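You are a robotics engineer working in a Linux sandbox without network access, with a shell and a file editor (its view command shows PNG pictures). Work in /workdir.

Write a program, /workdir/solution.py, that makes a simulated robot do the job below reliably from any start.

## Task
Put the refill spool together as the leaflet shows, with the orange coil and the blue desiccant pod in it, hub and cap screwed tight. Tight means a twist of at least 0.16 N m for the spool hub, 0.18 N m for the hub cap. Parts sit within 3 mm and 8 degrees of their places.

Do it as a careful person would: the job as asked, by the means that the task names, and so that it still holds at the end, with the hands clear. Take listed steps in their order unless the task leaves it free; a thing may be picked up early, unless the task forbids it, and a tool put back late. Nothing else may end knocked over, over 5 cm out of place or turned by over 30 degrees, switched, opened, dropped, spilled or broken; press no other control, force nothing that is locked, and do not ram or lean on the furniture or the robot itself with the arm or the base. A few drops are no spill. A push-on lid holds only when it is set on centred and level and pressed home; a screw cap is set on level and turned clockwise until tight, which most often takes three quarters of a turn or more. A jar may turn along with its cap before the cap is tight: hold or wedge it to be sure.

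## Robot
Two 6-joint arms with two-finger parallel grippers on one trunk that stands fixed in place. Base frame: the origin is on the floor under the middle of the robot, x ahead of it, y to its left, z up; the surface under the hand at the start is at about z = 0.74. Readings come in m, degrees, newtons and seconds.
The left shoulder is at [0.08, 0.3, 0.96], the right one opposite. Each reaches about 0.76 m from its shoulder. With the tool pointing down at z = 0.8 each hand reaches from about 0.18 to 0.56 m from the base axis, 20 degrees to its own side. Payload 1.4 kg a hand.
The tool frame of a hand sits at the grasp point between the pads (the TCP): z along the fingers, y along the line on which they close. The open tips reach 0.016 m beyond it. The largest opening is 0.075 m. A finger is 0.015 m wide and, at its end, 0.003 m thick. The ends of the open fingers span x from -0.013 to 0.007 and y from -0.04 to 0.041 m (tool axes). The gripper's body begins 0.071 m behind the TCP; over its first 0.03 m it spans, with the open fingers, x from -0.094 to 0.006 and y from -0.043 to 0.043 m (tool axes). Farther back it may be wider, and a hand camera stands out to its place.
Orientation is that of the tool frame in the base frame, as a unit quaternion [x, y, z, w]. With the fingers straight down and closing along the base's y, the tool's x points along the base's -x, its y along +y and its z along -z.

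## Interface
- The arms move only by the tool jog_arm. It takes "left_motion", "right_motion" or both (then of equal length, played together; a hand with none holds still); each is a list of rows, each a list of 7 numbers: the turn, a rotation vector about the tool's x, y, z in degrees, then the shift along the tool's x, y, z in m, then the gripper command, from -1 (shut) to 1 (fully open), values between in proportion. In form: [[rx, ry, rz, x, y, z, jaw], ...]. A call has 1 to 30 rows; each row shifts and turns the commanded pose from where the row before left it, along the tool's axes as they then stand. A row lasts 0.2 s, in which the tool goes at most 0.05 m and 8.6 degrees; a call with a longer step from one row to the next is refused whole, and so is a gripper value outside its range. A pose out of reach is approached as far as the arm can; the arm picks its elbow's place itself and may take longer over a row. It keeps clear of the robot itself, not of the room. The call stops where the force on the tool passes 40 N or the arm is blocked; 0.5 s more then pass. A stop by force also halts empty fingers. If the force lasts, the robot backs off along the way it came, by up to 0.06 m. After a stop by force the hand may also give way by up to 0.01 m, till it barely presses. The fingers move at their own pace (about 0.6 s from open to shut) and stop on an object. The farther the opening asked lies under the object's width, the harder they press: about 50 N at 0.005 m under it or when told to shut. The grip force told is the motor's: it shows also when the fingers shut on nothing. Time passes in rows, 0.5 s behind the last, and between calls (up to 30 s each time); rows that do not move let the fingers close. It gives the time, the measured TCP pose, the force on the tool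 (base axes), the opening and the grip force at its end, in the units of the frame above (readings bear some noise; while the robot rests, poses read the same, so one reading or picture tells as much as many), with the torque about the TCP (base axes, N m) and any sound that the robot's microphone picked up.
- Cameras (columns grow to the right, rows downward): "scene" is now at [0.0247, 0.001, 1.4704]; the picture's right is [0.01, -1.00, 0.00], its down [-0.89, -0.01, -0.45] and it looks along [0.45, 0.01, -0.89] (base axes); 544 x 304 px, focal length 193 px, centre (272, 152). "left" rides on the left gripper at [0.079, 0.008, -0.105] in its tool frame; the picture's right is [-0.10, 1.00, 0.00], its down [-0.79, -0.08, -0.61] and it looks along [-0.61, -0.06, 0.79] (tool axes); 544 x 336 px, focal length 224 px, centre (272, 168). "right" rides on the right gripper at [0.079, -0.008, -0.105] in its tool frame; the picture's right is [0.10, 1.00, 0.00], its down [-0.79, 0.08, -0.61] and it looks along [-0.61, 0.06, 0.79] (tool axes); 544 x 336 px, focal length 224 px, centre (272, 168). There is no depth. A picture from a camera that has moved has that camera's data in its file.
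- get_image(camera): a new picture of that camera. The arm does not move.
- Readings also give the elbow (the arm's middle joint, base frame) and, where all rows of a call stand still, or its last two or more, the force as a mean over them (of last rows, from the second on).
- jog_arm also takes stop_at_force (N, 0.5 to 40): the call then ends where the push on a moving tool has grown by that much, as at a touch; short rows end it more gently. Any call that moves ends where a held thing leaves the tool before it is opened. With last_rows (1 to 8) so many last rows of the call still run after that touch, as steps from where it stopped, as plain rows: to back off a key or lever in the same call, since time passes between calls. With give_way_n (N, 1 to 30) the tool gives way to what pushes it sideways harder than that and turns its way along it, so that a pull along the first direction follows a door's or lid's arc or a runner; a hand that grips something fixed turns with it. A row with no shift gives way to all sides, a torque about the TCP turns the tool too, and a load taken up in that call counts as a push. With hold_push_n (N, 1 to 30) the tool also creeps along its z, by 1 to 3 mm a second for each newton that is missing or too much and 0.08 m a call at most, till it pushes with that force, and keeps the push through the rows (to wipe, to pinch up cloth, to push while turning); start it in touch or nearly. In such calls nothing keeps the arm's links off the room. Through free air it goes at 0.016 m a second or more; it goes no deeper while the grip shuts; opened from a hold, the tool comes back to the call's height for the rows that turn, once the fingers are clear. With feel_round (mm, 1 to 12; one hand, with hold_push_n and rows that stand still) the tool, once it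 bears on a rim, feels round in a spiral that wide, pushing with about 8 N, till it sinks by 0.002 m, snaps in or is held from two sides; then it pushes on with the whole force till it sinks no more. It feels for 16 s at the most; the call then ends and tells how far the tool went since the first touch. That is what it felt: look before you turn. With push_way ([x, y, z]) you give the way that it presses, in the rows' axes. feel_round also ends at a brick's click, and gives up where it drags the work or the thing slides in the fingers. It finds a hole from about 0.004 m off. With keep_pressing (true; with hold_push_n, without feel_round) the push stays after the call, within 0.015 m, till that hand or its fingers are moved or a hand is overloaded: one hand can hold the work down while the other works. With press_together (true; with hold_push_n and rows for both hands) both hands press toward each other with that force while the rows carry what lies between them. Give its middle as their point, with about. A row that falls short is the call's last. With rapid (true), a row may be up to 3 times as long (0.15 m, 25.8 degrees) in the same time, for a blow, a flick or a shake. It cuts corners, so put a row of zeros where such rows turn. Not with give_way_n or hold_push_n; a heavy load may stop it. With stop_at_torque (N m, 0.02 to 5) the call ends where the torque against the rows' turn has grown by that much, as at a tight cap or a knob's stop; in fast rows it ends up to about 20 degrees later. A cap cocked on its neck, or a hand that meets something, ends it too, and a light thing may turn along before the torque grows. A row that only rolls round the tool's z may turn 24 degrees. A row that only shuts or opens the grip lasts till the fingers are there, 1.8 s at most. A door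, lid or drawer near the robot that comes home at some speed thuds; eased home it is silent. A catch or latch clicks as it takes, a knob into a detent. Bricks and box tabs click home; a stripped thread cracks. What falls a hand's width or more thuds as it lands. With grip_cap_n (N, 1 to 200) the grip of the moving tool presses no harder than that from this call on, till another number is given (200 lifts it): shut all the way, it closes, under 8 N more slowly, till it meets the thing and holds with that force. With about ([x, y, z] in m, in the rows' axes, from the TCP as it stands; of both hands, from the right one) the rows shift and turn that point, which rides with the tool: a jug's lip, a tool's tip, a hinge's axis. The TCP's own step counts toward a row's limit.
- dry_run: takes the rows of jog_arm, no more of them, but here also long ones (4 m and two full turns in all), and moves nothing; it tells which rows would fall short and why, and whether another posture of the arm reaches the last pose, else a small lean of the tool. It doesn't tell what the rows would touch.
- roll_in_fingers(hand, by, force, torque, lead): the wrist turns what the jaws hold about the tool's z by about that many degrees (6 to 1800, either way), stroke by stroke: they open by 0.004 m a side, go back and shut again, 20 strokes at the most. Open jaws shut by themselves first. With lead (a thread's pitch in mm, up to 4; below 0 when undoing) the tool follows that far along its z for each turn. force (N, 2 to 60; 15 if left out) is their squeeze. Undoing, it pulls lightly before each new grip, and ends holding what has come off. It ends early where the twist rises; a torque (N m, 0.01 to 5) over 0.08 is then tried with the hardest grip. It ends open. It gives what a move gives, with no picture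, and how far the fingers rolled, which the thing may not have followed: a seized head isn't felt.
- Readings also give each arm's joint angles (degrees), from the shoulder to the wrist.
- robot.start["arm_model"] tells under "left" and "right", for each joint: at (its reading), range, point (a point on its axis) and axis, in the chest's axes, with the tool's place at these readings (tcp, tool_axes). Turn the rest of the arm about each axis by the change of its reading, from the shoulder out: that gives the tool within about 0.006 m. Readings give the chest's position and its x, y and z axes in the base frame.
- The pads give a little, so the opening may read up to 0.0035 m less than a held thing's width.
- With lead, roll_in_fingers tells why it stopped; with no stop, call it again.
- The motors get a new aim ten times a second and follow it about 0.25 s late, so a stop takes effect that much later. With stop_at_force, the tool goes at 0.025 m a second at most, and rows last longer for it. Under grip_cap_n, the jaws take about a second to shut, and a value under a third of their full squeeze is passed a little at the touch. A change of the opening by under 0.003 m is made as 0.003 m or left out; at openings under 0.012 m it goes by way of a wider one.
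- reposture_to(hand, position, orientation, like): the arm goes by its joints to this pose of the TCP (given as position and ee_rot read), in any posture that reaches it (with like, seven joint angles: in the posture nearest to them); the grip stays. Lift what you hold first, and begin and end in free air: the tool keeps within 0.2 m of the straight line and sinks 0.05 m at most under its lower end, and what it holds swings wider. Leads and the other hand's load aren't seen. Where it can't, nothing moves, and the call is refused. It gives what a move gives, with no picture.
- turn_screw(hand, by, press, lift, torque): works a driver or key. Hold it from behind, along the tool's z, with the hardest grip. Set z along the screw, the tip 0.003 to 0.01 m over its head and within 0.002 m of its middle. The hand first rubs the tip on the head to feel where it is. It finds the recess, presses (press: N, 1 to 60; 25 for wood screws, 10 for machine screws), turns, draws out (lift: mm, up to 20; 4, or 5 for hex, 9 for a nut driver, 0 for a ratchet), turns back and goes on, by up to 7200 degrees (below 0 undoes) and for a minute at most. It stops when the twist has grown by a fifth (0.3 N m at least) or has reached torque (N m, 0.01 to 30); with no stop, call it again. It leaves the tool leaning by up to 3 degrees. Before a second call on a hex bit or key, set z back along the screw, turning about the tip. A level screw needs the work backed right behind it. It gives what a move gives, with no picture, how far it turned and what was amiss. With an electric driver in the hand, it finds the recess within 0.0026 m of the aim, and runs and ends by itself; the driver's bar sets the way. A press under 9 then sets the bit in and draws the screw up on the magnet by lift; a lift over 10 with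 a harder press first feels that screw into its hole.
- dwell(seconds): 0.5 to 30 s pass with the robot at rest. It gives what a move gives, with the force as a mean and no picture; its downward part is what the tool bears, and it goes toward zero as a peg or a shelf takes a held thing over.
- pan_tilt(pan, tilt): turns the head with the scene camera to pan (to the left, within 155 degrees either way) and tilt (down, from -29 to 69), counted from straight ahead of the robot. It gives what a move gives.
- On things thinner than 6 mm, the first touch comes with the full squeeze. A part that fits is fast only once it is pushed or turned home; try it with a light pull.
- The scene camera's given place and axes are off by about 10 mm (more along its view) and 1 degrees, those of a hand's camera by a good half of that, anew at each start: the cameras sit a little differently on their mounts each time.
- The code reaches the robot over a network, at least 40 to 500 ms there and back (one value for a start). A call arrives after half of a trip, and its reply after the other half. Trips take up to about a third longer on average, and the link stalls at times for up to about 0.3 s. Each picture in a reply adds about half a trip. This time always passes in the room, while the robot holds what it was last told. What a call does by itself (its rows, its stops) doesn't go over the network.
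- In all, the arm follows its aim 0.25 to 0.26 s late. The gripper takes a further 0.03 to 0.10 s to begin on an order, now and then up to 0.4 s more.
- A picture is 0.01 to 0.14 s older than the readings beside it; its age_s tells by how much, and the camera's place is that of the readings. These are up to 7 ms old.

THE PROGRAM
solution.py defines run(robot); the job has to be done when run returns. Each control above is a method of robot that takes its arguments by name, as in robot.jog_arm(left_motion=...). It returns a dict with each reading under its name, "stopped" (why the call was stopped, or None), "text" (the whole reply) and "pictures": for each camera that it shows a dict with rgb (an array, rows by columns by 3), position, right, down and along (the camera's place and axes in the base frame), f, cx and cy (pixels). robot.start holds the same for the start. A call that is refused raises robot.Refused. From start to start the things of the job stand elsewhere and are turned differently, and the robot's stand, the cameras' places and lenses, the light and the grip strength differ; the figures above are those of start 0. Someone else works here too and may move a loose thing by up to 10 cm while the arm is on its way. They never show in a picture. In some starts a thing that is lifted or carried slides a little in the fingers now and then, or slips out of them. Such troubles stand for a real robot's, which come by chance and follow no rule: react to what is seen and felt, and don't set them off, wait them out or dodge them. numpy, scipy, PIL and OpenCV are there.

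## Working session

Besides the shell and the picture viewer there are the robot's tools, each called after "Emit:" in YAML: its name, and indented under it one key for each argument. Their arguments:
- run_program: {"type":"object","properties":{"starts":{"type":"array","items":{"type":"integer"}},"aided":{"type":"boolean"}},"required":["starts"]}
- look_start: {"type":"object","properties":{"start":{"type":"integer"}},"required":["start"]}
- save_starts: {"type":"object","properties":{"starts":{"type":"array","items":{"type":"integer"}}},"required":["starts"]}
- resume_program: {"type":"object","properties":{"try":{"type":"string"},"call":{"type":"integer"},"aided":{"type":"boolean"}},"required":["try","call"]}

Start 0 reads:
time: 0.0
left_position: [0.3669, 0.2948, 0.9535]
left_ee_rot: [0.004, 1.0, 0.003, 0.002]
left_contact_force: [0.6, 0.8, 1.2]
left_wrist_torque: [0.02, 0.0, -0.01]
left_finger_gap: 0.0751
left_finger_force: 0.0
left_joint angles: [1.0, 17.3, 0.0, 90.6, 71.9, 90.3, 0.7]
left_elbow: [0.158, 0.2979, 1.2121]
right_position: [0.2965, -0.4047, 0.9745]
right_ee_rot: [0.004, 1.0, -0.002, -0.009]
right_contact_force: [0.2, 1.1, 0.3]
right_wrist_torque: [-0.01, 0.01, -0.04]
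right_finger_gap: 0.0751
right_finger_force: 0.0
right_joint angles: [-20.1, 6.7, 0.0, 98.9, 75.2, 90.7, -19.6]
right_elbow: [0.108, -0.318, 1.2221]
chest position: [-0.0, -0.0002, 0.9601]
chest axes: [[1.0, -0.0004, 0.0], [0.0004, 1.0, 0.0], [0.0, 0.0, 1.0]]
head pan, tilt: [0.9, 63.2]
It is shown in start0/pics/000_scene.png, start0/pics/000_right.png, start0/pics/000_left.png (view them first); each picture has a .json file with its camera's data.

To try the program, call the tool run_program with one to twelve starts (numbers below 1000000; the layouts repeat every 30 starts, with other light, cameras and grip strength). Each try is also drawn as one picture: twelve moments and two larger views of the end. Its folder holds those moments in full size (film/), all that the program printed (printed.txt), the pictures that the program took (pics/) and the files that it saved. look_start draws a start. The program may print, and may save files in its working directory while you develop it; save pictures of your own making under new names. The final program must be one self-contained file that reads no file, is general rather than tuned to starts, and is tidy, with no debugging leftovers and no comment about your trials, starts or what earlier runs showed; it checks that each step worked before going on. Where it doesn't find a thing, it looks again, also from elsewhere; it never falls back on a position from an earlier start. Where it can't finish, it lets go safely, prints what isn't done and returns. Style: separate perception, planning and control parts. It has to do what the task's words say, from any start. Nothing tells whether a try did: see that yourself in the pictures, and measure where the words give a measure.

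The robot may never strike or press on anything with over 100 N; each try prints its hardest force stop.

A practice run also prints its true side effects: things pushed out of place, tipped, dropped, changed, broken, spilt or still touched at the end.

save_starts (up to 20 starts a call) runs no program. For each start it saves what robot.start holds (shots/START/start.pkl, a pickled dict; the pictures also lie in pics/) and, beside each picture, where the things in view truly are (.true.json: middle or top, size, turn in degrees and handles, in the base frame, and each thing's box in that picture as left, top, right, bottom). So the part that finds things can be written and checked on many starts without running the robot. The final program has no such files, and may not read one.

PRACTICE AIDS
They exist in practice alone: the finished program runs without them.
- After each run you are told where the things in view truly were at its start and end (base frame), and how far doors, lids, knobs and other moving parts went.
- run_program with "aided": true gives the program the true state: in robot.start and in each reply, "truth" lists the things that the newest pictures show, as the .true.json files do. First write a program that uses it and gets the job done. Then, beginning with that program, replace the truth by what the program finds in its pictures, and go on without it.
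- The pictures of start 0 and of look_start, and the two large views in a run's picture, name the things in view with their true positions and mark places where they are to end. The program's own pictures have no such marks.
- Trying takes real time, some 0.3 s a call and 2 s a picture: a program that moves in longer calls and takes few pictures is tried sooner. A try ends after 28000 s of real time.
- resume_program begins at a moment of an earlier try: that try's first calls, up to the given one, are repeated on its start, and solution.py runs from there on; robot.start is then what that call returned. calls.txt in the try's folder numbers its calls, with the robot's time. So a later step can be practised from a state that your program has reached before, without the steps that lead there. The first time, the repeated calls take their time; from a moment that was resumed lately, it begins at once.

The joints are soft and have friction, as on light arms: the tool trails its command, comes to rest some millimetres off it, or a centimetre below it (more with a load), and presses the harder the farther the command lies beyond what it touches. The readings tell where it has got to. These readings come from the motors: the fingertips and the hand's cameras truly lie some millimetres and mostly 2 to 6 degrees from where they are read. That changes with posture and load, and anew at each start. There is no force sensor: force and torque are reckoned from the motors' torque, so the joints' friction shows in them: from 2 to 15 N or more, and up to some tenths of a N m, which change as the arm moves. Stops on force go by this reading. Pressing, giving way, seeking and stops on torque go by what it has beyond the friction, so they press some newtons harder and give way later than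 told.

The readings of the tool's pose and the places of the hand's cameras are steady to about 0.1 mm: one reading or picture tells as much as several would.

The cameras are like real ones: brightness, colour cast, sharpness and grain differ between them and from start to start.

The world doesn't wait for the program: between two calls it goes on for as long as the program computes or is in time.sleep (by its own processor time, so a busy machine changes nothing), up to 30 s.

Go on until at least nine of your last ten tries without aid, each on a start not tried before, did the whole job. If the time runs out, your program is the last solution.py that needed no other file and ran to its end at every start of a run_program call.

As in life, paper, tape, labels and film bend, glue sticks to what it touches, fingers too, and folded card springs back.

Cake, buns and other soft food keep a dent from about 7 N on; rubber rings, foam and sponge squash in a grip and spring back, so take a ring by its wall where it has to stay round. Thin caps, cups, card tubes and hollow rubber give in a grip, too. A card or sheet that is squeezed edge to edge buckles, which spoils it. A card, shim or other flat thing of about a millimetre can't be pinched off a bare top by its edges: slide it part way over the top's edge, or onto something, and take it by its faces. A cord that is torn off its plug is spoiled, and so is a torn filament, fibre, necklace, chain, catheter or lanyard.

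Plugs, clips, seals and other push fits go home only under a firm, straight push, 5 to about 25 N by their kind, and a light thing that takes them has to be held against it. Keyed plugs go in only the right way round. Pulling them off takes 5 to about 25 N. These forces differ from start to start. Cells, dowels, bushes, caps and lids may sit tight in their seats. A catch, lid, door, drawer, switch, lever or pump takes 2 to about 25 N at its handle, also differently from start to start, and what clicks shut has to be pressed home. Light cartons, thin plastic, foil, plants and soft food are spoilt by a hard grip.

```bash
cd /workdir; ls -laR . | head -50; cat start0/pics/*.json; nproc; free -g; python3 -c "import cv2, scipy, numpy; print(cv2.__version__, scipy.__version__, numpy.__version__)"; pip list 2>/dev/null
```

```text
.:
total 16
drwxr-xr-x  4 agent agent 4096 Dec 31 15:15 .
drwxr-xr-x 22 root  root  4096 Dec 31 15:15 ..
drwxr-xr-x  2 agent agent 4096 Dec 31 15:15 pics
drwxr-xr-x  3 agent agent 4096 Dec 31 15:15 start0

./pics:
total 8
drwxr-xr-x 2 agent agent 4096 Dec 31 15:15 .
drwxr-xr-x 4 agent agent 4096 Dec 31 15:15 ..

./start0:
total 12
drwxr-xr-x 3 agent agent 4096 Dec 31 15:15 .
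drwxr-xr-x 4 agent agent 4096 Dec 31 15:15 ..
drwxr-xr-x 2 agent agent 4096 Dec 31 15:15 pics

./start0/pics:
total 664
drwxr-xr-x 2 agent agent   4096 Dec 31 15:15 .
drwxr-xr-x 3 agent agent   4096 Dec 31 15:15 ..
-rw-r--r-- 1 agent agent    198 Jan  1  1970 000_left.json
-rw-r--r-- 1 agent agent 211000 Jan  1  1970 000_left.png
-rw-r--r-- 1 agent agent    200 Jan  1  1970 000_right.json
-rw-r--r-- 1 agent agent 225767 Jan  1  1970 000_right.png
-rw-r--r-- 1 agent agent    196 Jan  1  1970 000_scene.json
-rw-r--r-- 1 agent agent 216781 Jan  1  1970 000_scene.png
{"position": [0.2874, 0.3016, 1.0577], "right": [0.104, 0.9946, 0.0047], "down": [0.7839, -0.0849, 0.6151], "along": [0.6121, -0.0604, -0.7885], "f": 224.4, "cx": 272.0, "cy": 168.0, "age_s": 0.043}{"position": [0.2185, -0.4119, 1.0812], "right": [-0.0875, 0.9961, -0.0054], "down": [0.7984, 0.0734, 0.5975], "along": [0.5956, 0.0479, -0.8019], "f": 224.4, "cx": 272.0, "cy": 168.0, "age_s": 0.022}{"position": [0.0247, 0.001, 1.4704], "right": [0.0146, -0.9999, 0.0], "down": [-0.8926, -0.013, -0.4506], "along": [0.4505, 0.0066, -0.8927], "f": 193.3, "cx": 272.0, "cy": 152.0, "age_s": 0.037}2
               total        used        free      shared  buff/cache   available
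Mem:               3           0           3           0           0           3
Swap:              0           0           0
4.12.0 1.16.1 2.3.5
```

View /workdir/start0/pics/000_scene.png

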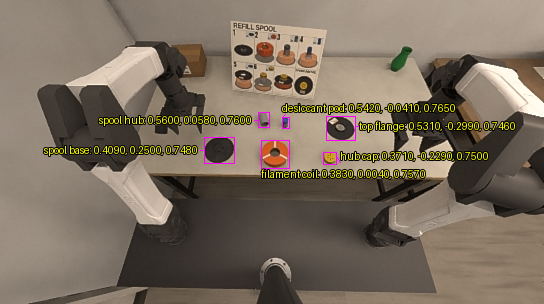

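View /workdir/start0/pics/000_left.png

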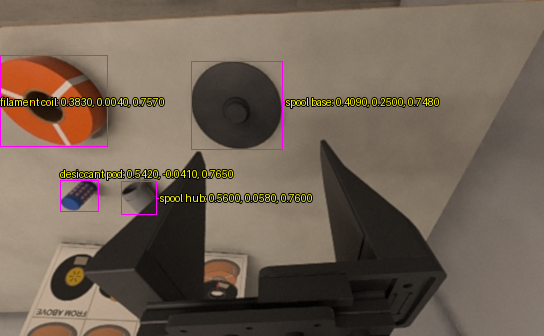

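View /workdir/start0/pics/000_right.png

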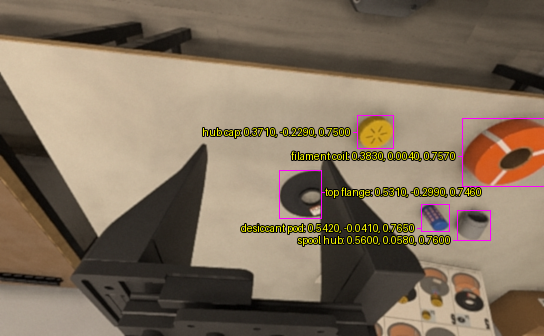

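Emit:
save_starts:
  starts: [0,1,2,3,4,5,6,7,8,9,10,11]

```text
shots/0: start.pkl, pics/000_scene.true.json, pics/000_right.true.json, pics/000_left.true.json
shots/1: start.pkl, pics/000_scene.true.json, pics/000_right.true.json, pics/000_left.true.json
shots/2: start.pkl, pics/000_scene.true.json, pics/000_right.true.json, pics/000_left.true.json
shots/3: start.pkl, pics/000_scene.true.json, pics/000_right.true.json, pics/000_left.true.json
shots/4: start.pkl, pics/000_scene.true.json, pics/000_right.true.json, pics/000_left.true.json
shots/5: start.pkl, pics/000_scene.true.json, pics/000_right.true.json, pics/000_left.true.json
shots/6: start.pkl, pics/000_scene.true.json, pics/000_right.true.json, pics/000_left.true.json
shots/7: start.pkl, pics/000_scene.true.json, pics/000_right.true.json, pics/000_left.true.json
shots/8: start.pkl, pics/000_scene.true.json, pics/000_right.true.json, pics/000_left.true.json
shots/9: start.pkl, pics/000_scene.true.json, pics/000_right.true.json, pics/000_left.true.json
shots/10: start.pkl, pics/000_scene.true.json, pics/000_right.true.json, pics/000_left.true.json
shots/11: start.pkl, pics/000_scene.true.json, pics/000_right.true.json, pics/000_left.true.json
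```

Emit:
look_start:
  start: 1

```text
time: 0.0
left_position: [0.2998, 0.2574, 1.0234]
left_ee_rot: [0.003, 1.0, -0.004, 0.003]
left_contact_force: [-0.1, -0.1, 0.3]
left_wrist_torque: [-0.01, 0.02, -0.02]
left_finger_gap: 0.075
left_finger_force: 0.2
left_joint angles: [8.3, 3.6, 0.0, 91.0, 85.1, 89.7, 8.1]
left_elbow: [0.0958, 0.295, 1.223]
right_position: [0.2974, -0.4005, 0.9506]
right_ee_rot: [0.004, 1.0, -0.003, -0.01]
right_contact_force: [1.4, 0.7, 0.2]
right_wrist_torque: [-0.04, 0.01, -0.01]
right_finger_gap: 0.075
right_finger_force: 0.0
right_joint angles: [-19.3, 7.2, 0.0, 103.8, 70.0, 90.7, -18.8]
right_elbow: [0.11, -0.3179, 1.2221]
chest position: [-0.0001, -0.0001, 0.96]
chest axes: [[1.0, -0.0004, 0.0], [0.0004, 1.0, 0.0], [0.0, 0.0, 1.0]]
head pan, tilt: [12.9, 61.9]
pictures: runs/002_start1/pics/000_scene.png, runs/002_start1/pics/000_right.png, runs/002_start1/pics/000_left.png
```

```bash
cd /workdir; cat shots/0/pics/000_scene.true.json; echo; cat shots/1/pics/000_scene.true.json; echo; ls shots/0 shots/0/pics; python3 -c "
import pickle
s=pickle.load(open('shots/0/start.pkl','rb'))
for k,v in s.items():
    if k!='pictures': print(k,':',v)
for k,v in s['pictures'].items(): print(k,{a:b for a,b in v.items() if a!='rgb'})
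"
```

```text
{"time_s": 0.0, "things": [{"name": "spool base", "centre": [0.409, 0.25, 0.748], "size": [0.131, 0.131, 0.017], "yaw": 29.0, "tilt": 0, "foot_top_z": [0.74, 0.757], "box": [204, 137, 234, 163]}, {"name": "filament coil", "centre": [0.383, 0.004, 0.757], "size": [0.114, 0.114, 0.034], "yaw": -120.0, "tilt": 0, "foot_top_z": [0.74, 0.774], "box": [261, 140, 289, 168]}, {"name": "desiccant pod", "centre": [0.542, -0.041, 0.765], "size": [0.029, 0.028, 0.05], "yaw": -4.0, "tilt": 0, "foot_top_z": [0.74, 0.79], "box": [282, 117, 289, 128]}, {"name": "top flange", "centre": [0.531, -0.299, 0.746], "size": [0.132, 0.132, 0.012], "yaw": 125.0, "tilt": 0, "foot_top_z": [0.74, 0.752], "box": [326, 116, 355, 140]}, {"name": "spool hub", "centre": [0.56, 0.058, 0.76], "size": [0.041, 0.041, 0.054], "yaw": -165.0, "tilt": 90, "foot_top_z": [0.74, 0.781], "box": [258, 112, 269, 127]}, {"name": "hub cap", "centre": [0.371, -0.229, 0.75], "size": [0.05, 0.05, 0.021], "yaw": -69.0, "tilt": 0, "foot_top_z": [0.74, 0.761], "box": [323, 152, 336, 164]}]}
{"time_s": 0.0, "things": [{"name": "spool base", "centre": [0.336, 0.128, 0.748], "size": [0.131, 0.131, 0.017], "yaw": 176.0, "tilt": 0, "foot_top_z": [0.74, 0.757], "box": [246, 151, 280, 182]}, {"name": "filament coil", "centre": [0.497, 0.165, 0.757], "size": [0.114, 0.114, 0.034], "yaw": -78.0, "tilt": 0, "foot_top_z": [0.74, 0.774], "box": [250, 116, 277, 142]}, {"name": "desiccant pod", "centre": [0.41, -0.136, 0.765], "size": [0.029, 0.028, 0.05], "yaw": -91.0, "tilt": 0, "foot_top_z": [0.74, 0.79], "box": [328, 154, 339, 166]}, {"name": "top flange", "centre": [0.436, -0.269, 0.746], "size": [0.132, 0.132, 0.012], "yaw": -23.0, "tilt": 0, "foot_top_z": [0.74, 0.752], "box": [349, 149, 384, 180]}, {"name": "spool hub",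 "centre": [0.335, 0.283, 0.76], "size": [0.041, 0.041, 0.054], "yaw": -92.0, "tilt": 90, "foot_top_z": [0.74, 0.781], "box": [216, 150, 233, 163]}, {"name": "hub cap", "centre": [0.311, -0.12, 0.75], "size": [0.05, 0.05, 0.021], "yaw": 58.0, "tilt": 0, "foot_top_z": [0.74, 0.761], "box": [319, 177, 333, 192]}]}
shots/0:
pics
start.pkl

shots/0/pics:
000_left.json
000_left.png
000_left.true.json
000_right.json
000_right.png
000_right.true.json
000_scene.json
000_scene.png
000_scene.true.json
stopped : None
text : time: 0.0
left_position: [0.3669, 0.2948, 0.9535]
left_ee_rot: [0.004, 1.0, 0.003, 0.002]
left_contact_force: [0.6, 0.8, 1.2]
left_wrist_torque: [0.02, 0.0, -0.01]
left_finger_gap: 0.0751
left_finger_force: 0.0
left_joint angles: [1.0, 17.3, 0.0, 90.6, 71.9, 90.3, 0.7]
left_elbow: [0.158, 0.2979, 1.2121]
right_position: [0.2965, -0.4047, 0.9745]
right_ee_rot: [0.004, 1.0, -0.002, -0.009]
right_contact_force: [0.2, 1.1, 0.3]
right_wrist_torque: [-0.01, 0.01, -0.04]
right_finger_gap: 0.0751
right_finger_force: 0.0
right_joint angles: [-20.1, 6.7, 0.0, 98.9, 75.2, 90.7, -19.6]
right_elbow: [0.108, -0.318, 1.2221]
chest position: [-0.0, -0.0002, 0.9601]
chest axes: [[1.0, -0.0004, 0.0], [0.0004, 1.0, 0.0], [0.0, 0.0, 1.0]]
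head pan, tilt: [0.9, 63.2]
time : 0.0
left_position : [0.3669, 0.2948, 0.9535]
left_ee_rot : [0.004, 1.0, 0.003, 0.002]
left_contact_force : [0.6, 0.8, 1.2]
left_wrist_torque : [0.02, 0.0, -0.01]
left_finger_gap : 0.0751
left_finger_force : 0.0
left_joint angles : [1.0, 17.3, 0.0, 90.6, 71.9, 90.3, 0.7]
left_elbow : [0.158, 0.2979, 1.2121]
right_position : [0.2965, -0.4047, 0.9745]
right_ee_rot : [0.004, 1.0, -0.002, -0.009]
right_contact_force : [0.2, 1.1, 0.3]
right_wrist_torque : [-0.01, 0.01, -0.04]
right_finger_gap : 0.0751
right_finger_force : 0.0
right_joint angles : [-20.1, 6.7, 0.0, 98.9, 75.2, 90.7, -19.6]
right_elbow : [0.108, -0.318, 1.2221]
chest position : [-0.0, -0.0002, 0.9601]
chest axes : [[1.0, -0.0004, 0.0], [0.0004, 1.0, 0.0], [0.0, 0.0, 1.0]]
head pan, tilt : [0.9, 63.2]
arm_model : {'left': {'at': [1.02, 17.26, 0.0, 90.64, 71.88, 90.3, 0.69], 'range': [[-148.0, 173.0], [-88.0, 118.0], [0.0, 0.0], [2.0, 175.0], [-88.0, 88.0], [2.0, 178.0], [-118.0, 118.0]], 'point': [[0.06, 0.3, -0.0409], [0.08, 0.2996, 0.0], [0.08, 0.2996, 0.0], [0.1583, 0.2982, 0.2521], [0.4099, 0.2937, 0.2339], [0.4496, 0.293, 0.1601], [0.4103, 0.2939, 0.1246]], 'axis': [[0.0, 0.0, -1.0], [0.0179, 0.9998, 0.0], [0.0, 0.0, 0.0], [0.0179, 0.9998, 0.0], [0.0179, 0.9998, 0.0], [0.9998, -0.0179, 0.0039], [-0.0039, -0.0051, 1.0]], 'slides': [False, False, False, False, False, False, False], 'tcp': [0.3668, 0.2948, -0.0066], 'tool_axes': [[-1.0, 0.0058, -0.0039], [0.0057, 1.0, 0.0051], [0.0039, 0.0051, -1.0]]}, 'right': {'at': [-20.12, 6.74, 0.0, 98.88, 75.22, 90.66, -19.6], 'range': [[-148.0, 173.0], [-88.0, 118.0], [0.0, 0.0], [2.0, 175.0], [-88.0, 88.0], [2.0, 178.0], [-118.0, 118.0]], 'point': [[0.06, -0.3, -0.0409], [0.0788, -0.3069, 0.0], [0.0788, -0.3069, 0.0], [0.1079, -0.3175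, 0.2622], [0.3446, -0.4042, 0.254], [0.3807, -0.4175, 0.1794], [0.343, -0.4041, 0.1447]], 'axis': [[0.0, 0.0, 1.0], [0.344, 0.939, 0.0], [0.0, 0.0, 0.0], [0.344, 0.939, 0.0], [0.344, 0.939, 0.0], [-0.9389, 0.344, 0.0147], [-0.0177, -0.0058, -0.9998]], 'slides': [False, False, False, False, False, False, False], 'tcp': [0.2966, -0.4045, 0.0145], 'tool_axes': [[-0.9998, 0.0091, 0.0177], [0.009, 0.9999, -0.0059], [-0.0177, -0.0058, -0.9998]]}}
scene {'position': array([2.4700e-02, 1.0000e-03, 1.4704e+00]), 'right': array([ 0.0146, -0.9999,  0.    ]), 'down': array([-0.8926, -0.013 , -0.4506]), 'along': array([ 0.4505,  0.0066, -0.8927]), 'f': 193.3, 'cx': 272.0, 'cy': 152.0, 'age_s': 0.037}
right {'position': array([ 0.2185, -0.4119,  1.0812]), 'right': array([-0.0875,  0.9961, -0.0054]), 'down': array([0.7984, 0.0734, 0.5975]), 'along': array([ 0.5956,  0.0479, -0.8019]), 'f': 224.4, 'cx': 272.0, 'cy': 168.0, 'age_s': 0.022}
left {'position': array([0.2874, 0.3016, 1.0577]), 'right': array([0.104 , 0.9946, 0.0047]), 'down': array([ 0.7839, -0.0849,  0.6151]), 'along': array([ 0.6121, -0.0604, -0.7885]), 'f': 224.4, 'cx': 272.0, 'cy': 168.0, 'age_s': 0.043}
```

```bash
cd /workdir; mkdir -p tmp; python3 -c "
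import pickle,cv2,numpy as np
ims=[]
for i in range(12):
    s=pickle.load(open(f'shots/{i}/start.pkl','rb'))
    ims.append(s['pictures']['scene']['rgb'])
cv2.imwrite('tmp/all.png',np.vstack([np.hstack(ims[i*3:i*3+3]) for i in range(4)])[:,:,::-1])
cv2.imwrite('tmp/leaf.png',cv2.resize(ims[0][10:180,190:370],None,fx=6,fy=6,interpolation=cv2.INTER_CUBIC)[:,:,::-1])
"
```

```text
(no output)
```

View /workdir/tmp/all.png

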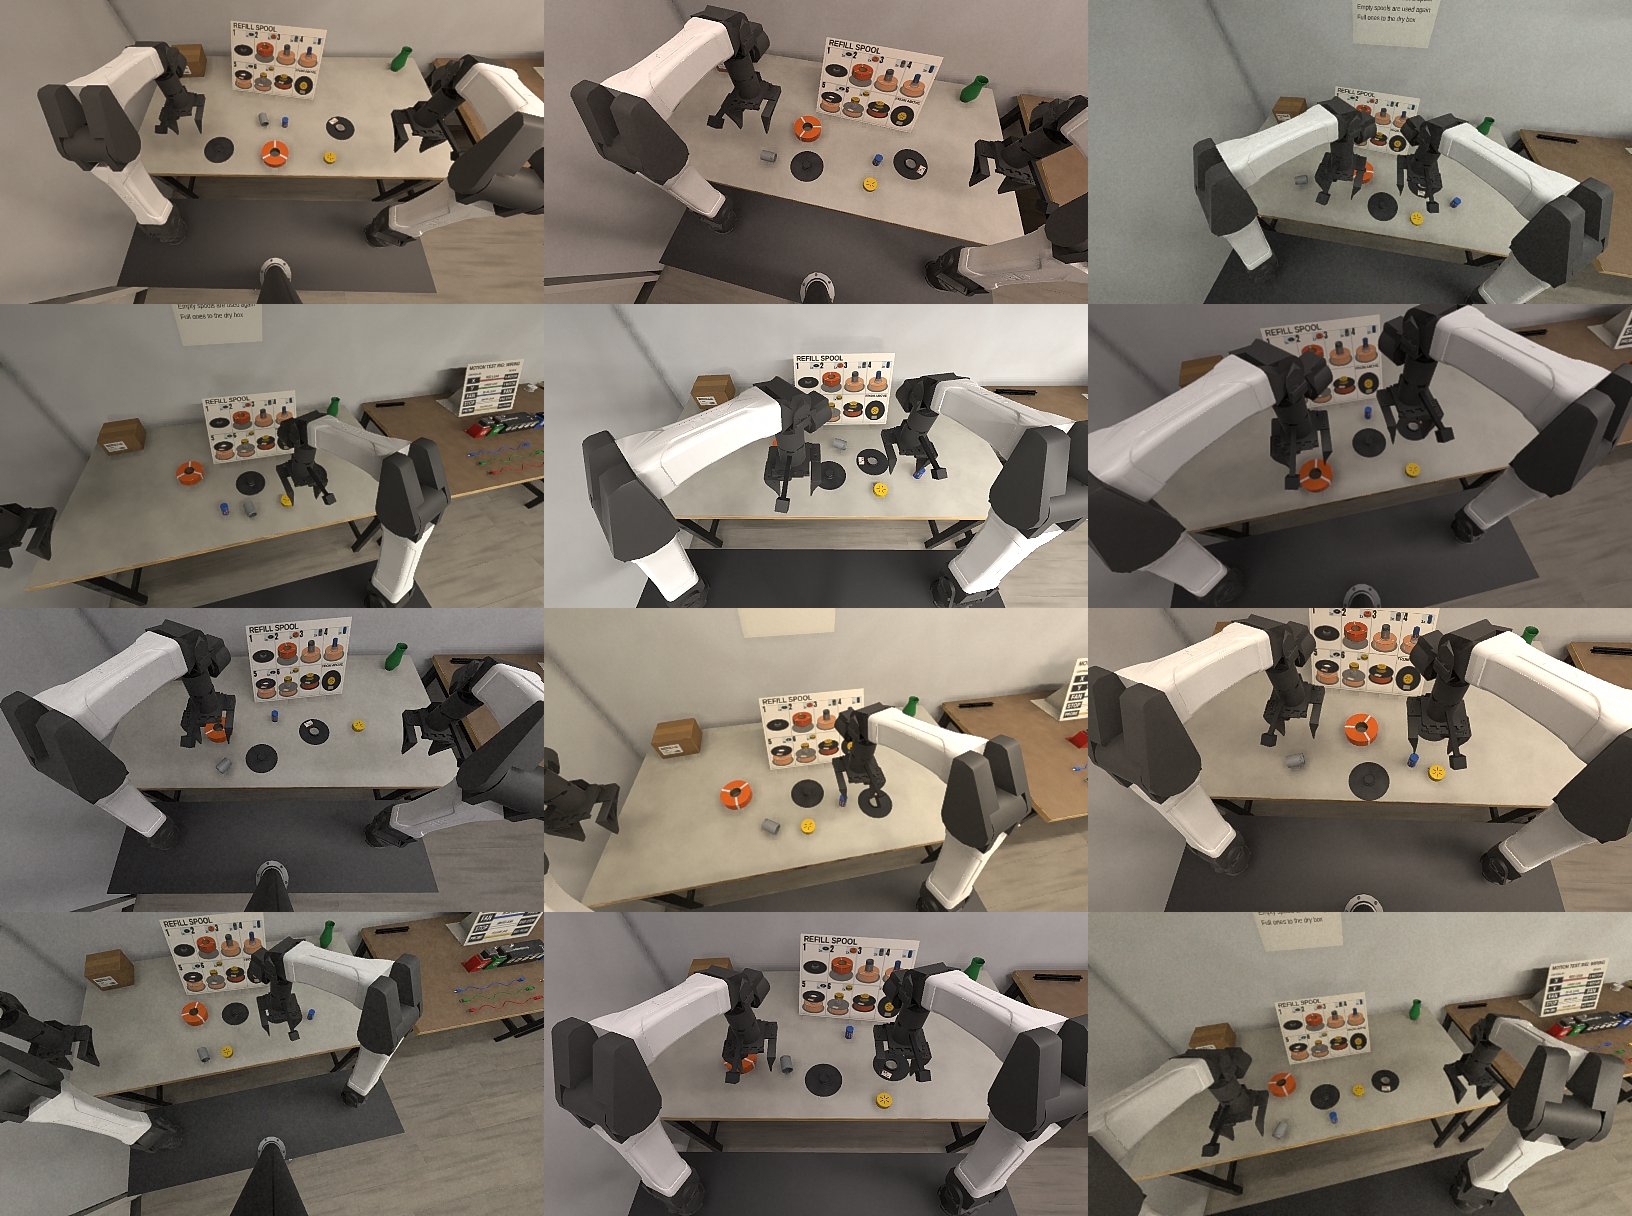

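View /workdir/tmp/leaf.png

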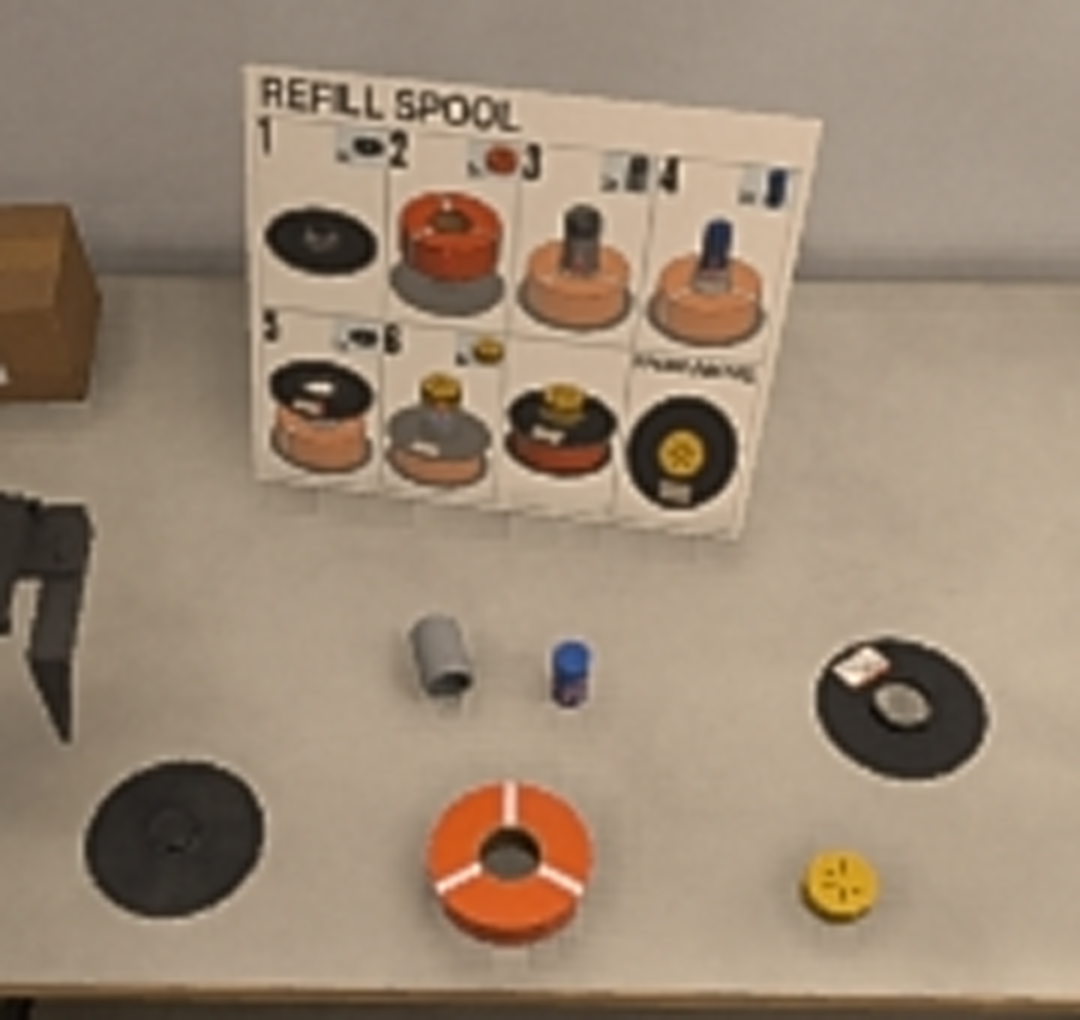

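Emit:
save_starts:
  starts: [12,13,14,15,16,17,18,19,20,21,22,23,24,25,26,27,28,29]

```text
shots/12: start.pkl, pics/000_scene.true.json, pics/000_right.true.json, pics/000_left.true.json
shots/13: start.pkl, pics/000_scene.true.json, pics/000_right.true.json, pics/000_left.true.json
shots/14: start.pkl, pics/000_scene.true.json, pics/000_right.true.json, pics/000_left.true.json
shots/15: start.pkl, pics/000_scene.true.json, pics/000_right.true.json, pics/000_left.true.json
shots/16: start.pkl, pics/000_scene.true.json, pics/000_right.true.json, pics/000_left.true.json
shots/17: start.pkl, pics/000_scene.true.json, pics/000_right.true.json, pics/000_left.true.json
shots/18: start.pkl, pics/000_scene.true.json, pics/000_right.true.json, pics/000_left.true.json
shots/19: start.pkl, pics/000_scene.true.json, pics/000_right.true.json, pics/000_left.true.json
shots/20: start.pkl, pics/000_scene.true.json, pics/000_right.true.json, pics/000_left.true.json
shots/21: start.pkl, pics/000_scene.true.json, pics/000_right.true.json, pics/000_left.true.json
shots/22: start.pkl, pics/000_scene.true.json, pics/000_right.true.json, pics/000_left.true.json
shots/23: start.pkl, pics/000_scene.true.json, pics/000_right.true.json, pics/000_left.true.json
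shots/24: start.pkl, pics/000_scene.true.json, pics/000_right.true.json, pics/000_left.true.json
shots/25: start.pkl, pics/000_scene.true.json, pics/000_right.true.json, pics/000_left.true.json
shots/26: start.pkl, pics/000_scene.true.json, pics/000_right.true.json, pics/000_left.true.json
shots/27: start.pkl, pics/000_scene.true.json, pics/000_right.true.json, pics/000_left.true.json
shots/28: start.pkl, pics/000_scene.true.json, pics/000_right.true.json, pics/000_left.true.json
shots/29: start.pkl, pics/000_scene.true.json, pics/000_right.true.json, pics/000_left.true.json
```

View /workdir/runs/002_start1/pics/000_scene.png

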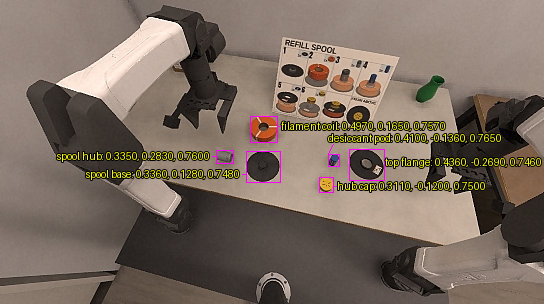

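```bash
cd /workdir; python3 -c "
import json,pickle,glob
import numpy as np
names=['spool base','filament coil','spool hub','desiccant pod','top flange','hub cap']
for i in range(30):
    T={}
    for f in glob.glob(f'shots/{i}/pics/*.true.json'):
        for t in json.load(open(f))['things']: T[t['name']]=t
    s=pickle.load(open(f'shots/{i}/start.pkl','rb'))
    out=f'{i:2d} '
    for n in names:
        if n in T:
            t=T[n]; out+='%s(%.3f,%6.3f y%4d t%3d) '%(n.split()[1][:4],t['centre'][0],t['centre'][1],t['yaw'],t['tilt'])
        else: out+=' '*31
    print(out, T['spool base']['foot_top_z'] if 'spool base' in T else '', [k for k in T if k not in names], s['pictures']['scene']['f'], s['pictures']['left']['f'])
for i in range(30):
    T={}
    for f in glob.glob(f'shots/{i}/pics/*.true.json'):
        for t in json.load(open(f))['things']: T[t['name']]=t
    s=pickle.load(open(f'shots/{i}/start.pkl','rb'))
    print(i,[T[n]['size'] for n in names if n in T], s['left_position'], s['right_position'], s['head pan, tilt'], s['chest position'])
"
python3 -c "
import pickle,cv2,numpy as np
ims=[]
for i in range(12,30):
    s=pickle.load(open(f'shots/{i}/start.pkl','rb'))
    ims.append(s['pictures']['scene']['rgb'])
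cv2.imwrite('tmp/all.png',np.vstack([np.hstack(ims[i*3:i*3+3]) for i in range(6)])[:,:,::-1])
"
```

```text
 0 base(0.409, 0.250 y  29 t  0) coil(0.383, 0.004 y-120 t  0) hub(0.560, 0.058 y-165 t 90) pod(0.542,-0.041 y  -4 t  0) flan(0.531,-0.299 y 125 t  0) cap(0.371,-0.229 y -69 t  0)  [0.74, 0.757] [] 193.3 224.4
 1 base(0.336, 0.128 y 176 t  0) coil(0.497, 0.165 y -78 t  0) hub(0.335, 0.283 y -92 t 90) pod(0.410,-0.136 y -91 t  0) flan(0.436,-0.269 y -23 t  0) cap(0.311,-0.120 y  58 t  0)  [0.74, 0.757] [] 206.4 224.4
 2 base(0.361,-0.034 y   4 t  0) coil(0.511, 0.081 y -94 t  0) hub(0.421, 0.352 y 110 t 90) pod(0.413,-0.339 y-167 t  0) flan(0.494,-0.210 y -93 t  0) cap(0.323,-0.176 y -67 t  0)  [0.74, 0.757] [] 181.8 224.4
 3 base(0.593,-0.052 y-166 t  0) coil(0.692, 0.205 y 120 t  0) hub(0.453,-0.030 y-167 t 90) pod(0.473, 0.066 y  -9 t  0) flan(0.584,-0.341 y  69 t  0) cap(0.466,-0.183 y  82 t  0)  [0.74, 0.757] [] 206.8 224.4
 4 base(0.463,-0.041 y -12 t  0) coil(0.597, 0.140 y  10 t  0) hub(0.604,-0.092 y-111 t 90) pod(0.459,-0.387 y -75 t  0) flan(0.527,-0.221 y 176 t  0) cap(0.392,-0.229 y -39 t  0)  [0.74, 0.757] [] 209.8 224.4
 5 base(0.446,-0.135 y  64 t  0) coil(0.343, 0.080 y 110 t  0) hub(0.522, 0.196 y 147 t 90) pod(0.567,-0.157 y  95 t  0) flan(0.480,-0.324 y  -2 t  0) cap(0.295,-0.258 y -75 t  0)  [0.74, 0.757] [] 216.9 224.4
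 6 base(0.368, 0.041 y -78 t  0) coil(0.500, 0.227 y 124 t  0) hub(0.329, 0.187 y -38 t 90) pod(0.561,-0.015 y  24 t  0) flan(0.495,-0.186 y 118 t  0) cap(0.516,-0.378 y -15 t  0)  [0.74, 0.757] [] 198.8 224.4
 7 base(0.509,-0.065 y  38 t  0) coil(0.540, 0.208 y -51 t  0) hub(0.385, 0.082 y  55 t 90) pod(0.439,-0.191 y-163 t  0) flan(0.423,-0.315 y  73 t  0) cap(0.366,-0.046 y 114 t  0)  [0.74, 0.757] ['spool leaflet'] 217.7 224.4
 8 base(0.310,-0.010 y  97 t  0) coil(0.493, 0.020 y -31 t  0) hub(0.368, 0.231 y -74 t 90) pod(0.375,-0.150 y  54 t  0) flan(0.528,-0.233 y  77 t  0) cap(0.338,-0.226 y  55 t  0)  [0.74, 0.757] [] 241.5 224.4
 9 base(0.574, 0.053 y   5 t  0) coil(0.600, 0.239 y -22 t  0) hub(0.377, 0.214 y-165 t 90) pod(0.478,-0.297 y -94 t  0) flan(0.543,-0.146 y 173 t  0) cap(0.373, 0.114 y   5 t  0)  [0.74, 0.757] [] 181.3 224.4
10 base(0.435,-0.011 y  40 t  0) coil(0.513, 0.293 y   4 t  0) hub(0.487, 0.122 y  13 t 90) pod(0.628,-0.111 y  70 t  0) flan(0.495,-0.257 y-123 t  0) cap(0.351,-0.208 y  -4 t  0)  [0.74, 0.757] [] 241.8 224.4
11 base(0.529, 0.038 y-157 t  0) coil(0.622, 0.222 y  80 t  0) hub(0.401, 0.219 y 152 t 90) pod(0.408, 0.013 y 174 t  0) flan(0.554,-0.246 y-103 t  0) cap(0.519,-0.110 y 104 t  0)  [0.74, 0.757] [] 196.3 224.4
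12 base(0.497, 0.051 y-126 t  0) coil(0.564, 0.280 y 148 t  0) hub(0.368, 0.245 y  84 t 90) pod(0.434, 0.194 y-178 t  0) flan(0.588,-0.266 y 174 t  0) cap(0.600,-0.107 y  26 t  0)  [0.74, 0.757] [] 211.9 224.4
13 base(0.513,-0.211 y -66 t  0) coil(0.511, 0.032 y -92 t  0) hub(0.392,-0.026 y-124 t 90) pod(0.377,-0.401 y-166 t  0) flan(0.549,-0.403 y -89 t  0) cap(0.374,-0.142 y  65 t  0)  [0.74, 0.757] [] 205.8 224.4
14 base(0.520, 0.052 y -92 t  0) coil(0.510, 0.318 y   6 t  0) hub(0.365, 0.200 y-177 t 90) pod(0.425,-0.058 y 132 t  0) flan(0.458,-0.186 y -89 t  0) cap(0.633,-0.322 y -37 t  0)  [0.74, 0.757] [] 205.1 224.4
15 base(0.502,-0.133 y  -6 t  0) coil(0.572, 0.246 y 111 t  0) hub(0.369, 0.221 y 101 t 90) pod(0.522, 0.053 y  -2 t  0) flan(0.455,-0.377 y 126 t  0) cap(0.352,-0.063 y -17 t  0)  [0.74, 0.757] [] 206.8 224.4
16 base(0.362, 0.164 y-128 t  0) coil(0.566, 0.245 y -48 t  0) hub(0.449, 0.420 y -27 t 90) pod(0.385, 0.029 y -74 t  0) flan(0.488,-0.304 y -52 t  0) cap(0.533, 0.085 y 136 t  0)  [0.74, 0.757] [] 214.1 224.4
17 base(0.569,-0.110 y  22 t  0) coil(0.576, 0.188 y-156 t  0) hub(0.400,-0.092 y  98 t 90) pod(0.411,-0.205 y 102 t  0) flan(0.621,-0.303 y-102 t  0) cap(0.468,-0.452 y-166 t  0)  [0.74, 0.757] [] 246.5 224.4
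18 base(0.592,-0.141 y-177 t  0) coil(0.523, 0.083 y  95 t  0) hub(0.385, 0.094 y  60 t 90) pod(0.493,-0.363 y -87 t  0) flan(0.352,-0.199 y  89 t  0) cap(0.508,-0.479 y -78 t  0)  [0.74, 0.757] [] 241.9 224.4
19 base(0.508,-0.076 y   3 t  0) coil(0.472, 0.250 y  30 t  0) hub(0.285, 0.094 y -14 t 90) pod(0.344,-0.150 y -90 t  0) flan(0.468,-0.261 y-110 t  0) cap(0.375, 0.055 y -51 t  0)  [0.74, 0.757] [] 186.8 224.4
20 base(0.458, 0.056 y -75 t  0) coil(0.349, 0.240 y  79 t  0) hub(0.421, 0.356 y -61 t 90) pod(0.296,-0.036 y -17 t  0) flan(0.467,-0.158 y-142 t  0) cap(0.271,-0.177 y  80 t  0)  [0.74, 0.757] [] 223.4 224.4
21 base(0.479,-0.113 y 172 t  0) coil(0.444, 0.058 y  11 t  0) hub(0.470, 0.185 y  59 t 90) pod(0.467,-0.297 y  54 t  0) flan(0.537,-0.470 y-162 t  0) cap(0.367,-0.316 y  -6 t  0)  [0.74, 0.757] [] 252.7 224.4
22 base(0.524, 0.007 y 153 t  0) coil(0.372, 0.207 y -34 t  0) hub(0.511, 0.203 y-153 t 90) pod(0.391,-0.107 y-146 t  0) flan(0.537,-0.216 y  79 t  0) cap(0.330, 0.012 y 115 t  0)  [0.74, 0.757] [] 214.3 224.4
23 base(0.533, 0.164 y  90 t  0) coil(0.358, 0.226 y 143 t  0) hub(0.405, 0.035 y-103 t 90) pod(0.290,-0.140 y-145 t  0) flan(0.532,-0.220 y -17 t  0) cap(0.367,-0.075 y  19 t  0)  [0.74, 0.757] [] 183.0 224.4
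24 base(0.558, 0.106 y 135 t  0) coil(0.615, 0.382 y -68 t  0) hub(0.404, 0.208 y -15 t 90) pod(0.535,-0.055 y  27 t  0) flan(0.532,-0.185 y 172 t  0) cap(0.399,-0.199 y 152 t  0)  [0.74, 0.757] [] 219.6 224.4
25 base(0.409, 0.038 y -78 t  0) coil(0.592,-0.005 y -55 t  0) hub(0.411, 0.175 y  42 t 90) pod(0.439,-0.302 y -19 t  0) flan(0.586,-0.270 y-157 t  0) cap(0.393,-0.422 y -82 t  0)  [0.74, 0.757] [] 193.2 224.4
26 base(0.502,-0.041 y 110 t  0) coil(0.339, 0.017 y -90 t  0) hub(0.338,-0.166 y  -3 t 90) pod(0.325,-0.474 y 151 t  0) flan(0.433,-0.340 y-111 t  0) cap(0.548,-0.202 y 130 t  0)  [0.74, 0.757] [] 245.4 224.4
27 base(0.526,-0.034 y  -2 t  0) coil(0.382, 0.328 y-141 t  0) hub(0.397, 0.182 y  91 t 90) pod(0.384,-0.120 y -19 t  0) flan(0.436,-0.274 y -39 t  0) cap(0.314, 0.008 y -50 t  0)  [0.74, 0.757] ['spool leaflet'] 234.6 224.4
28 base(0.644,-0.174 y-168 t  0) coil(0.587, 0.090 y -93 t  0) hub(0.531, 0.233 y-135 t 90) pod(0.508,-0.180 y  35 t  0) flan(0.576,-0.392 y-127 t  0) cap(0.452,-0.100 y -29 t  0)  [0.74, 0.757] [] 196.9 224.4
29 base(0.457,-0.135 y-159 t  0) coil(0.521, 0.082 y 133 t  0) hub(0.372, 0.049 y -88 t 90) pod(0.613,-0.058 y 107 t  0) flan(0.613,-0.402 y  33 t  0) cap(0.393,-0.465 y 140 t  0)  [0.74, 0.757] [] 194.4 224.4
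0 [[0.131, 0.131, 0.017], [0.114, 0.114, 0.034], [0.041, 0.041, 0.054], [0.029, 0.028, 0.05], [0.132, 0.132, 0.012], [0.05, 0.05, 0.021]] [0.3669, 0.2948, 0.9535] [0.2965, -0.4047, 0.9745] [0.9, 63.2] [-0.0, -0.0002, 0.9601]
1 [[0.131, 0.131, 0.017], [0.114, 0.114, 0.034], [0.041, 0.041, 0.054], [0.029, 0.028, 0.05], [0.132, 0.132, 0.012], [0.05, 0.05, 0.021]] [0.2998, 0.2574, 1.0234] [0.2974, -0.4005, 0.9506] [12.9, 61.9] [-0.0001, -0.0001, 0.96]
2 [[0.131, 0.131, 0.017], [0.114, 0.114, 0.034], [0.041, 0.041, 0.054], [0.029, 0.028, 0.05], [0.132, 0.132, 0.012], [0.05, 0.05, 0.021]] [0.2525, 0.0991, 1.022] [0.3113, -0.116, 0.9827] [8.4, 50.2] [0.0, 0.0001, 0.9602]
3 [[0.131, 0.131, 0.017], [0.114, 0.114, 0.034], [0.041, 0.041, 0.054], [0.029, 0.028, 0.05], [0.132, 0.132, 0.012], [0.05, 0.05, 0.021]] [0.3315, 0.5142, 0.9525] [0.347, -0.1872, 0.9535] [-11.8, 48.2] [-0.0001, -0.0, 0.9601]
4 [[0.131, 0.131, 0.017], [0.114, 0.114, 0.034], [0.041, 0.041, 0.054], [0.029, 0.028, 0.05], [0.132, 0.132, 0.012], [0.05, 0.05, 0.021]] [0.2646, 0.057, 0.9988] [0.3558, -0.2427, 0.9535] [-0.1, 53.8] [-0.0001, 0.0002, 0.9601]
5 [[0.131, 0.131, 0.017], [0.114, 0.114, 0.034], [0.041, 0.041, 0.054], [0.029, 0.028, 0.05], [0.132, 0.132, 0.012], [0.05, 0.05, 0.021]] [0.2666, 0.0636, 1.0034] [0.2796, -0.1805, 1.0241] [-11.8, 62.0] [0.0, -0.0, 0.96]
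6 [[0.131, 0.131, 0.017], [0.114, 0.114, 0.034], [0.041, 0.041, 0.054], [0.029, 0.028, 0.05], [0.132, 0.132, 0.012], [0.05, 0.05, 0.021]] [0.2976, 0.1514, 1.0077] [0.2867, -0.4304, 0.9515] [-0.8, 64.1] [0.0001, -0.0001, 0.96]
7 [[0.131, 0.131, 0.017], [0.114, 0.114, 0.034], [0.041, 0.041, 0.054], [0.029, 0.028, 0.05], [0.132, 0.132, 0.012], [0.05, 0.05, 0.021]] [0.3507, 0.4847, 0.9553] [0.3427, -0.1921, 0.9535] [-9.6, 49.9] [-0.0, 0.0, 0.9599]
8 [[0.131, 0.131, 0.017], [0.114, 0.114, 0.034], [0.041, 0.041, 0.054], [0.029, 0.028, 0.05], [0.132, 0.132, 0.012], [0.05, 0.05, 0.021]] [0.3539, 0.1776, 0.9541] [0.2989, -0.1463, 0.9813] [2.2, 63.0] [-0.0, 0.0001, 0.96]
9 [[0.131, 0.131, 0.017], [0.114, 0.114, 0.034], [0.041, 0.041, 0.054], [0.029, 0.028, 0.05], [0.132, 0.132, 0.012], [0.05, 0.05, 0.021]] [0.3224, 0.5247, 0.9541] [0.3142, -0.1076, 0.9541] [-10.9, 68.8] [-0.0002, 0.0, 0.9598]
10 [[0.131, 0.131, 0.017], [0.114, 0.114, 0.034], [0.041, 0.041, 0.054], [0.029, 0.028, 0.05], [0.132, 0.132, 0.012], [0.05, 0.05, 0.021]] [0.3558, 0.1748, 0.9537] [0.3439, -0.1914, 0.9539] [0.2, 58.1] [-0.0002, 0.0001, 0.96]
11 [[0.131, 0.131, 0.017], [0.114, 0.114, 0.034], [0.041, 0.041, 0.054], [0.029, 0.028, 0.05], [0.132, 0.132, 0.012], [0.05, 0.05, 0.021]] [0.3135, 0.2421, 0.9527] [0.2865, -0.4274, 0.9521] [-11.7, 48.8] [0.0002, -0.0, 0.9601]
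12 [[0.131, 0.131, 0.017], [0.114, 0.114, 0.034], [0.041, 0.041, 0.054], [0.029, 0.028, 0.05], [0.132, 0.132, 0.012], [0.05, 0.05, 0.021]] [0.2969, 0.2632, 0.9526] [0.2985, -0.397, 0.9498] [-0.5, 58.8] [-0.0001, -0.0001, 0.96]
13 [[0.131, 0.131, 0.017], [0.114, 0.114, 0.034], [0.041, 0.041, 0.054], [0.029, 0.028, 0.05], [0.132, 0.132, 0.012], [0.05, 0.05, 0.021]] [0.3114, 0.3607, 0.9535] [0.2734, -0.2848, 0.9884] [-28.5, 63.4] [0.0001, 0.0002, 0.96]
14 [[0.131, 0.131, 0.017], [0.114, 0.114, 0.034], [0.041, 0.041, 0.054], [0.029, 0.028, 0.05], [0.132, 0.132, 0.012], [0.05, 0.05, 0.021]] [0.2925, 0.1605, 1.0135] [0.2832, -0.4345, 1.0028] [1.0, 59.7] [0.0, -0.0001, 0.9599]
15 [[0.131, 0.131, 0.017], [0.114, 0.114, 0.034], [0.041, 0.041, 0.054], [0.029, 0.028, 0.05], [0.132, 0.132, 0.012], [0.05, 0.05, 0.021]] [0.2953, 0.1559, 1.004] [0.3125, -0.1121, 0.9541] [-13.3, 61.5] [-0.0002, 0.0002, 0.96]
16 [[0.131, 0.131, 0.017], [0.114, 0.114, 0.034], [0.041, 0.041, 0.054], [0.029, 0.028, 0.05], [0.132, 0.132, 0.012], [0.05, 0.05, 0.021]] [0.2488, 0.309, 0.998] [0.3131, -0.3557, 0.9504] [1.5, 60.5] [-0.0001, -0.0002, 0.9599]
17 [[0.131, 0.131, 0.017], [0.114, 0.114, 0.034], [0.041, 0.041, 0.054], [0.029, 0.028, 0.05], [0.132, 0.132, 0.012], [0.05, 0.05, 0.021]] [0.2698, 0.0428, 0.9832] [0.3093, -0.2452, 1.0187] [-9.6, 56.8] [-0.0, 0.0, 0.9601]
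18 [[0.131, 0.131, 0.017], [0.114, 0.114, 0.034], [0.041, 0.041, 0.054], [0.029, 0.028, 0.05], [0.132, 0.132, 0.012], [0.05, 0.05, 0.021]] [0.2967, 0.4036, 0.9499] [0.2111, -0.5076, 0.9847] [-10.2, 59.5] [-0.0, -0.0002, 0.9602]
19 [[0.131, 0.131, 0.017], [0.114, 0.114, 0.034], [0.041, 0.041, 0.054], [0.029, 0.028, 0.05], [0.132, 0.132, 0.012], [0.05, 0.05, 0.021]] [0.2623, 0.069, 1.0075] [0.3219, -0.227, 1.0031] [8.3, 52.8] [0.0001, 0.0001, 0.96]
20 [[0.131, 0.131, 0.017], [0.114, 0.114, 0.034], [0.041, 0.041, 0.054], [0.029, 0.028, 0.05], [0.132, 0.132, 0.012], [0.05, 0.05, 0.021]] [0.3016, 0.258, 0.9528] [0.27, -0.0398, 0.9538] [12.4, 64.4] [0.0001, 0.0, 0.96]
21 [[0.131, 0.131, 0.017], [0.114, 0.114, 0.034], [0.041, 0.041, 0.054], [0.029, 0.028, 0.05], [0.132, 0.132, 0.012], [0.05, 0.05, 0.021]] [0.3229, 0.0764, 0.955] [0.2328, -0.4956, 0.9878] [-9.3, 59.6] [0.0, -0.0, 0.9597]
22 [[0.131, 0.131, 0.017], [0.114, 0.114, 0.034], [0.041, 0.041, 0.054], [0.029, 0.028, 0.05], [0.132, 0.132, 0.012], [0.05, 0.05, 0.021]] [0.3435, 0.1932, 0.9534] [0.2723, -0.4498, 1.0035] [0.2, 60.3] [0.0, 0.0001, 0.9601]
23 [[0.131, 0.131, 0.017], [0.114, 0.114, 0.034], [0.041, 0.041, 0.054], [0.029, 0.028, 0.05], [0.132, 0.132, 0.012], [0.05, 0.05, 0.021]] [0.2866, 0.1729, 1.0086] [0.3182, -0.1004, 0.9538] [-4.5, 62.1] [-0.0, -0.0, 0.9601]
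24 [[0.131, 0.131, 0.017], [0.114, 0.114, 0.034], [0.041, 0.041, 0.054], [0.029, 0.028, 0.05], [0.132, 0.132, 0.012], [0.05, 0.05, 0.021]] [0.3346, 0.2123, 0.9532] [0.2871, -0.4258, 0.9517] [19.5, 60.6] [-0.0, -0.0001, 0.96]
25 [[0.131, 0.131, 0.017], [0.114, 0.114, 0.034], [0.041, 0.041, 0.054], [0.029, 0.028, 0.05], [0.132, 0.132, 0.012], [0.05, 0.05, 0.021]] [0.3036, 0.1335, 0.9539] [0.319, -0.5333, 0.955] [-13.9, 58.4] [0.0, -0.0001, 0.9599]
26 [[0.131, 0.131, 0.017], [0.114, 0.114, 0.034], [0.041, 0.041, 0.054], [0.029, 0.028, 0.05], [0.132, 0.132, 0.012], [0.05, 0.05, 0.021]] [0.3106, 0.3697, 0.9538] [0.3058, -0.3149, 0.9862] [-26.5, 63.4] [0.0001, 0.0001, 0.96]
27 [[0.131, 0.131, 0.017], [0.114, 0.114, 0.034], [0.041, 0.041, 0.054], [0.029, 0.028, 0.05], [0.132, 0.132, 0.012], [0.05, 0.05, 0.021]] [0.3578, 0.1695, 0.9545] [0.3026, -0.1411, 0.9848] [7.0, 61.9] [-0.0002, 0.0001, 0.9599]
28 [[0.131, 0.131, 0.017], [0.114, 0.114, 0.034], [0.041, 0.041, 0.054], [0.029, 0.028, 0.05], [0.132, 0.132, 0.012], [0.05, 0.05, 0.021]] [0.3152, 0.1053, 0.9538] [0.2946, -0.1533, 1.0178] [-10.8, 54.4] [-0.0, -0.0002, 0.96]
29 [[0.131, 0.131, 0.017], [0.114, 0.114, 0.034], [0.041, 0.041, 0.054], [0.029, 0.028, 0.05], [0.132, 0.132, 0.012], [0.05, 0.05, 0.021]] [0.262, 0.074, 0.9801] [0.3753, -0.2659, 0.9535] [-18.4, 59.6] [-0.0, 0.0001, 0.9598]
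```

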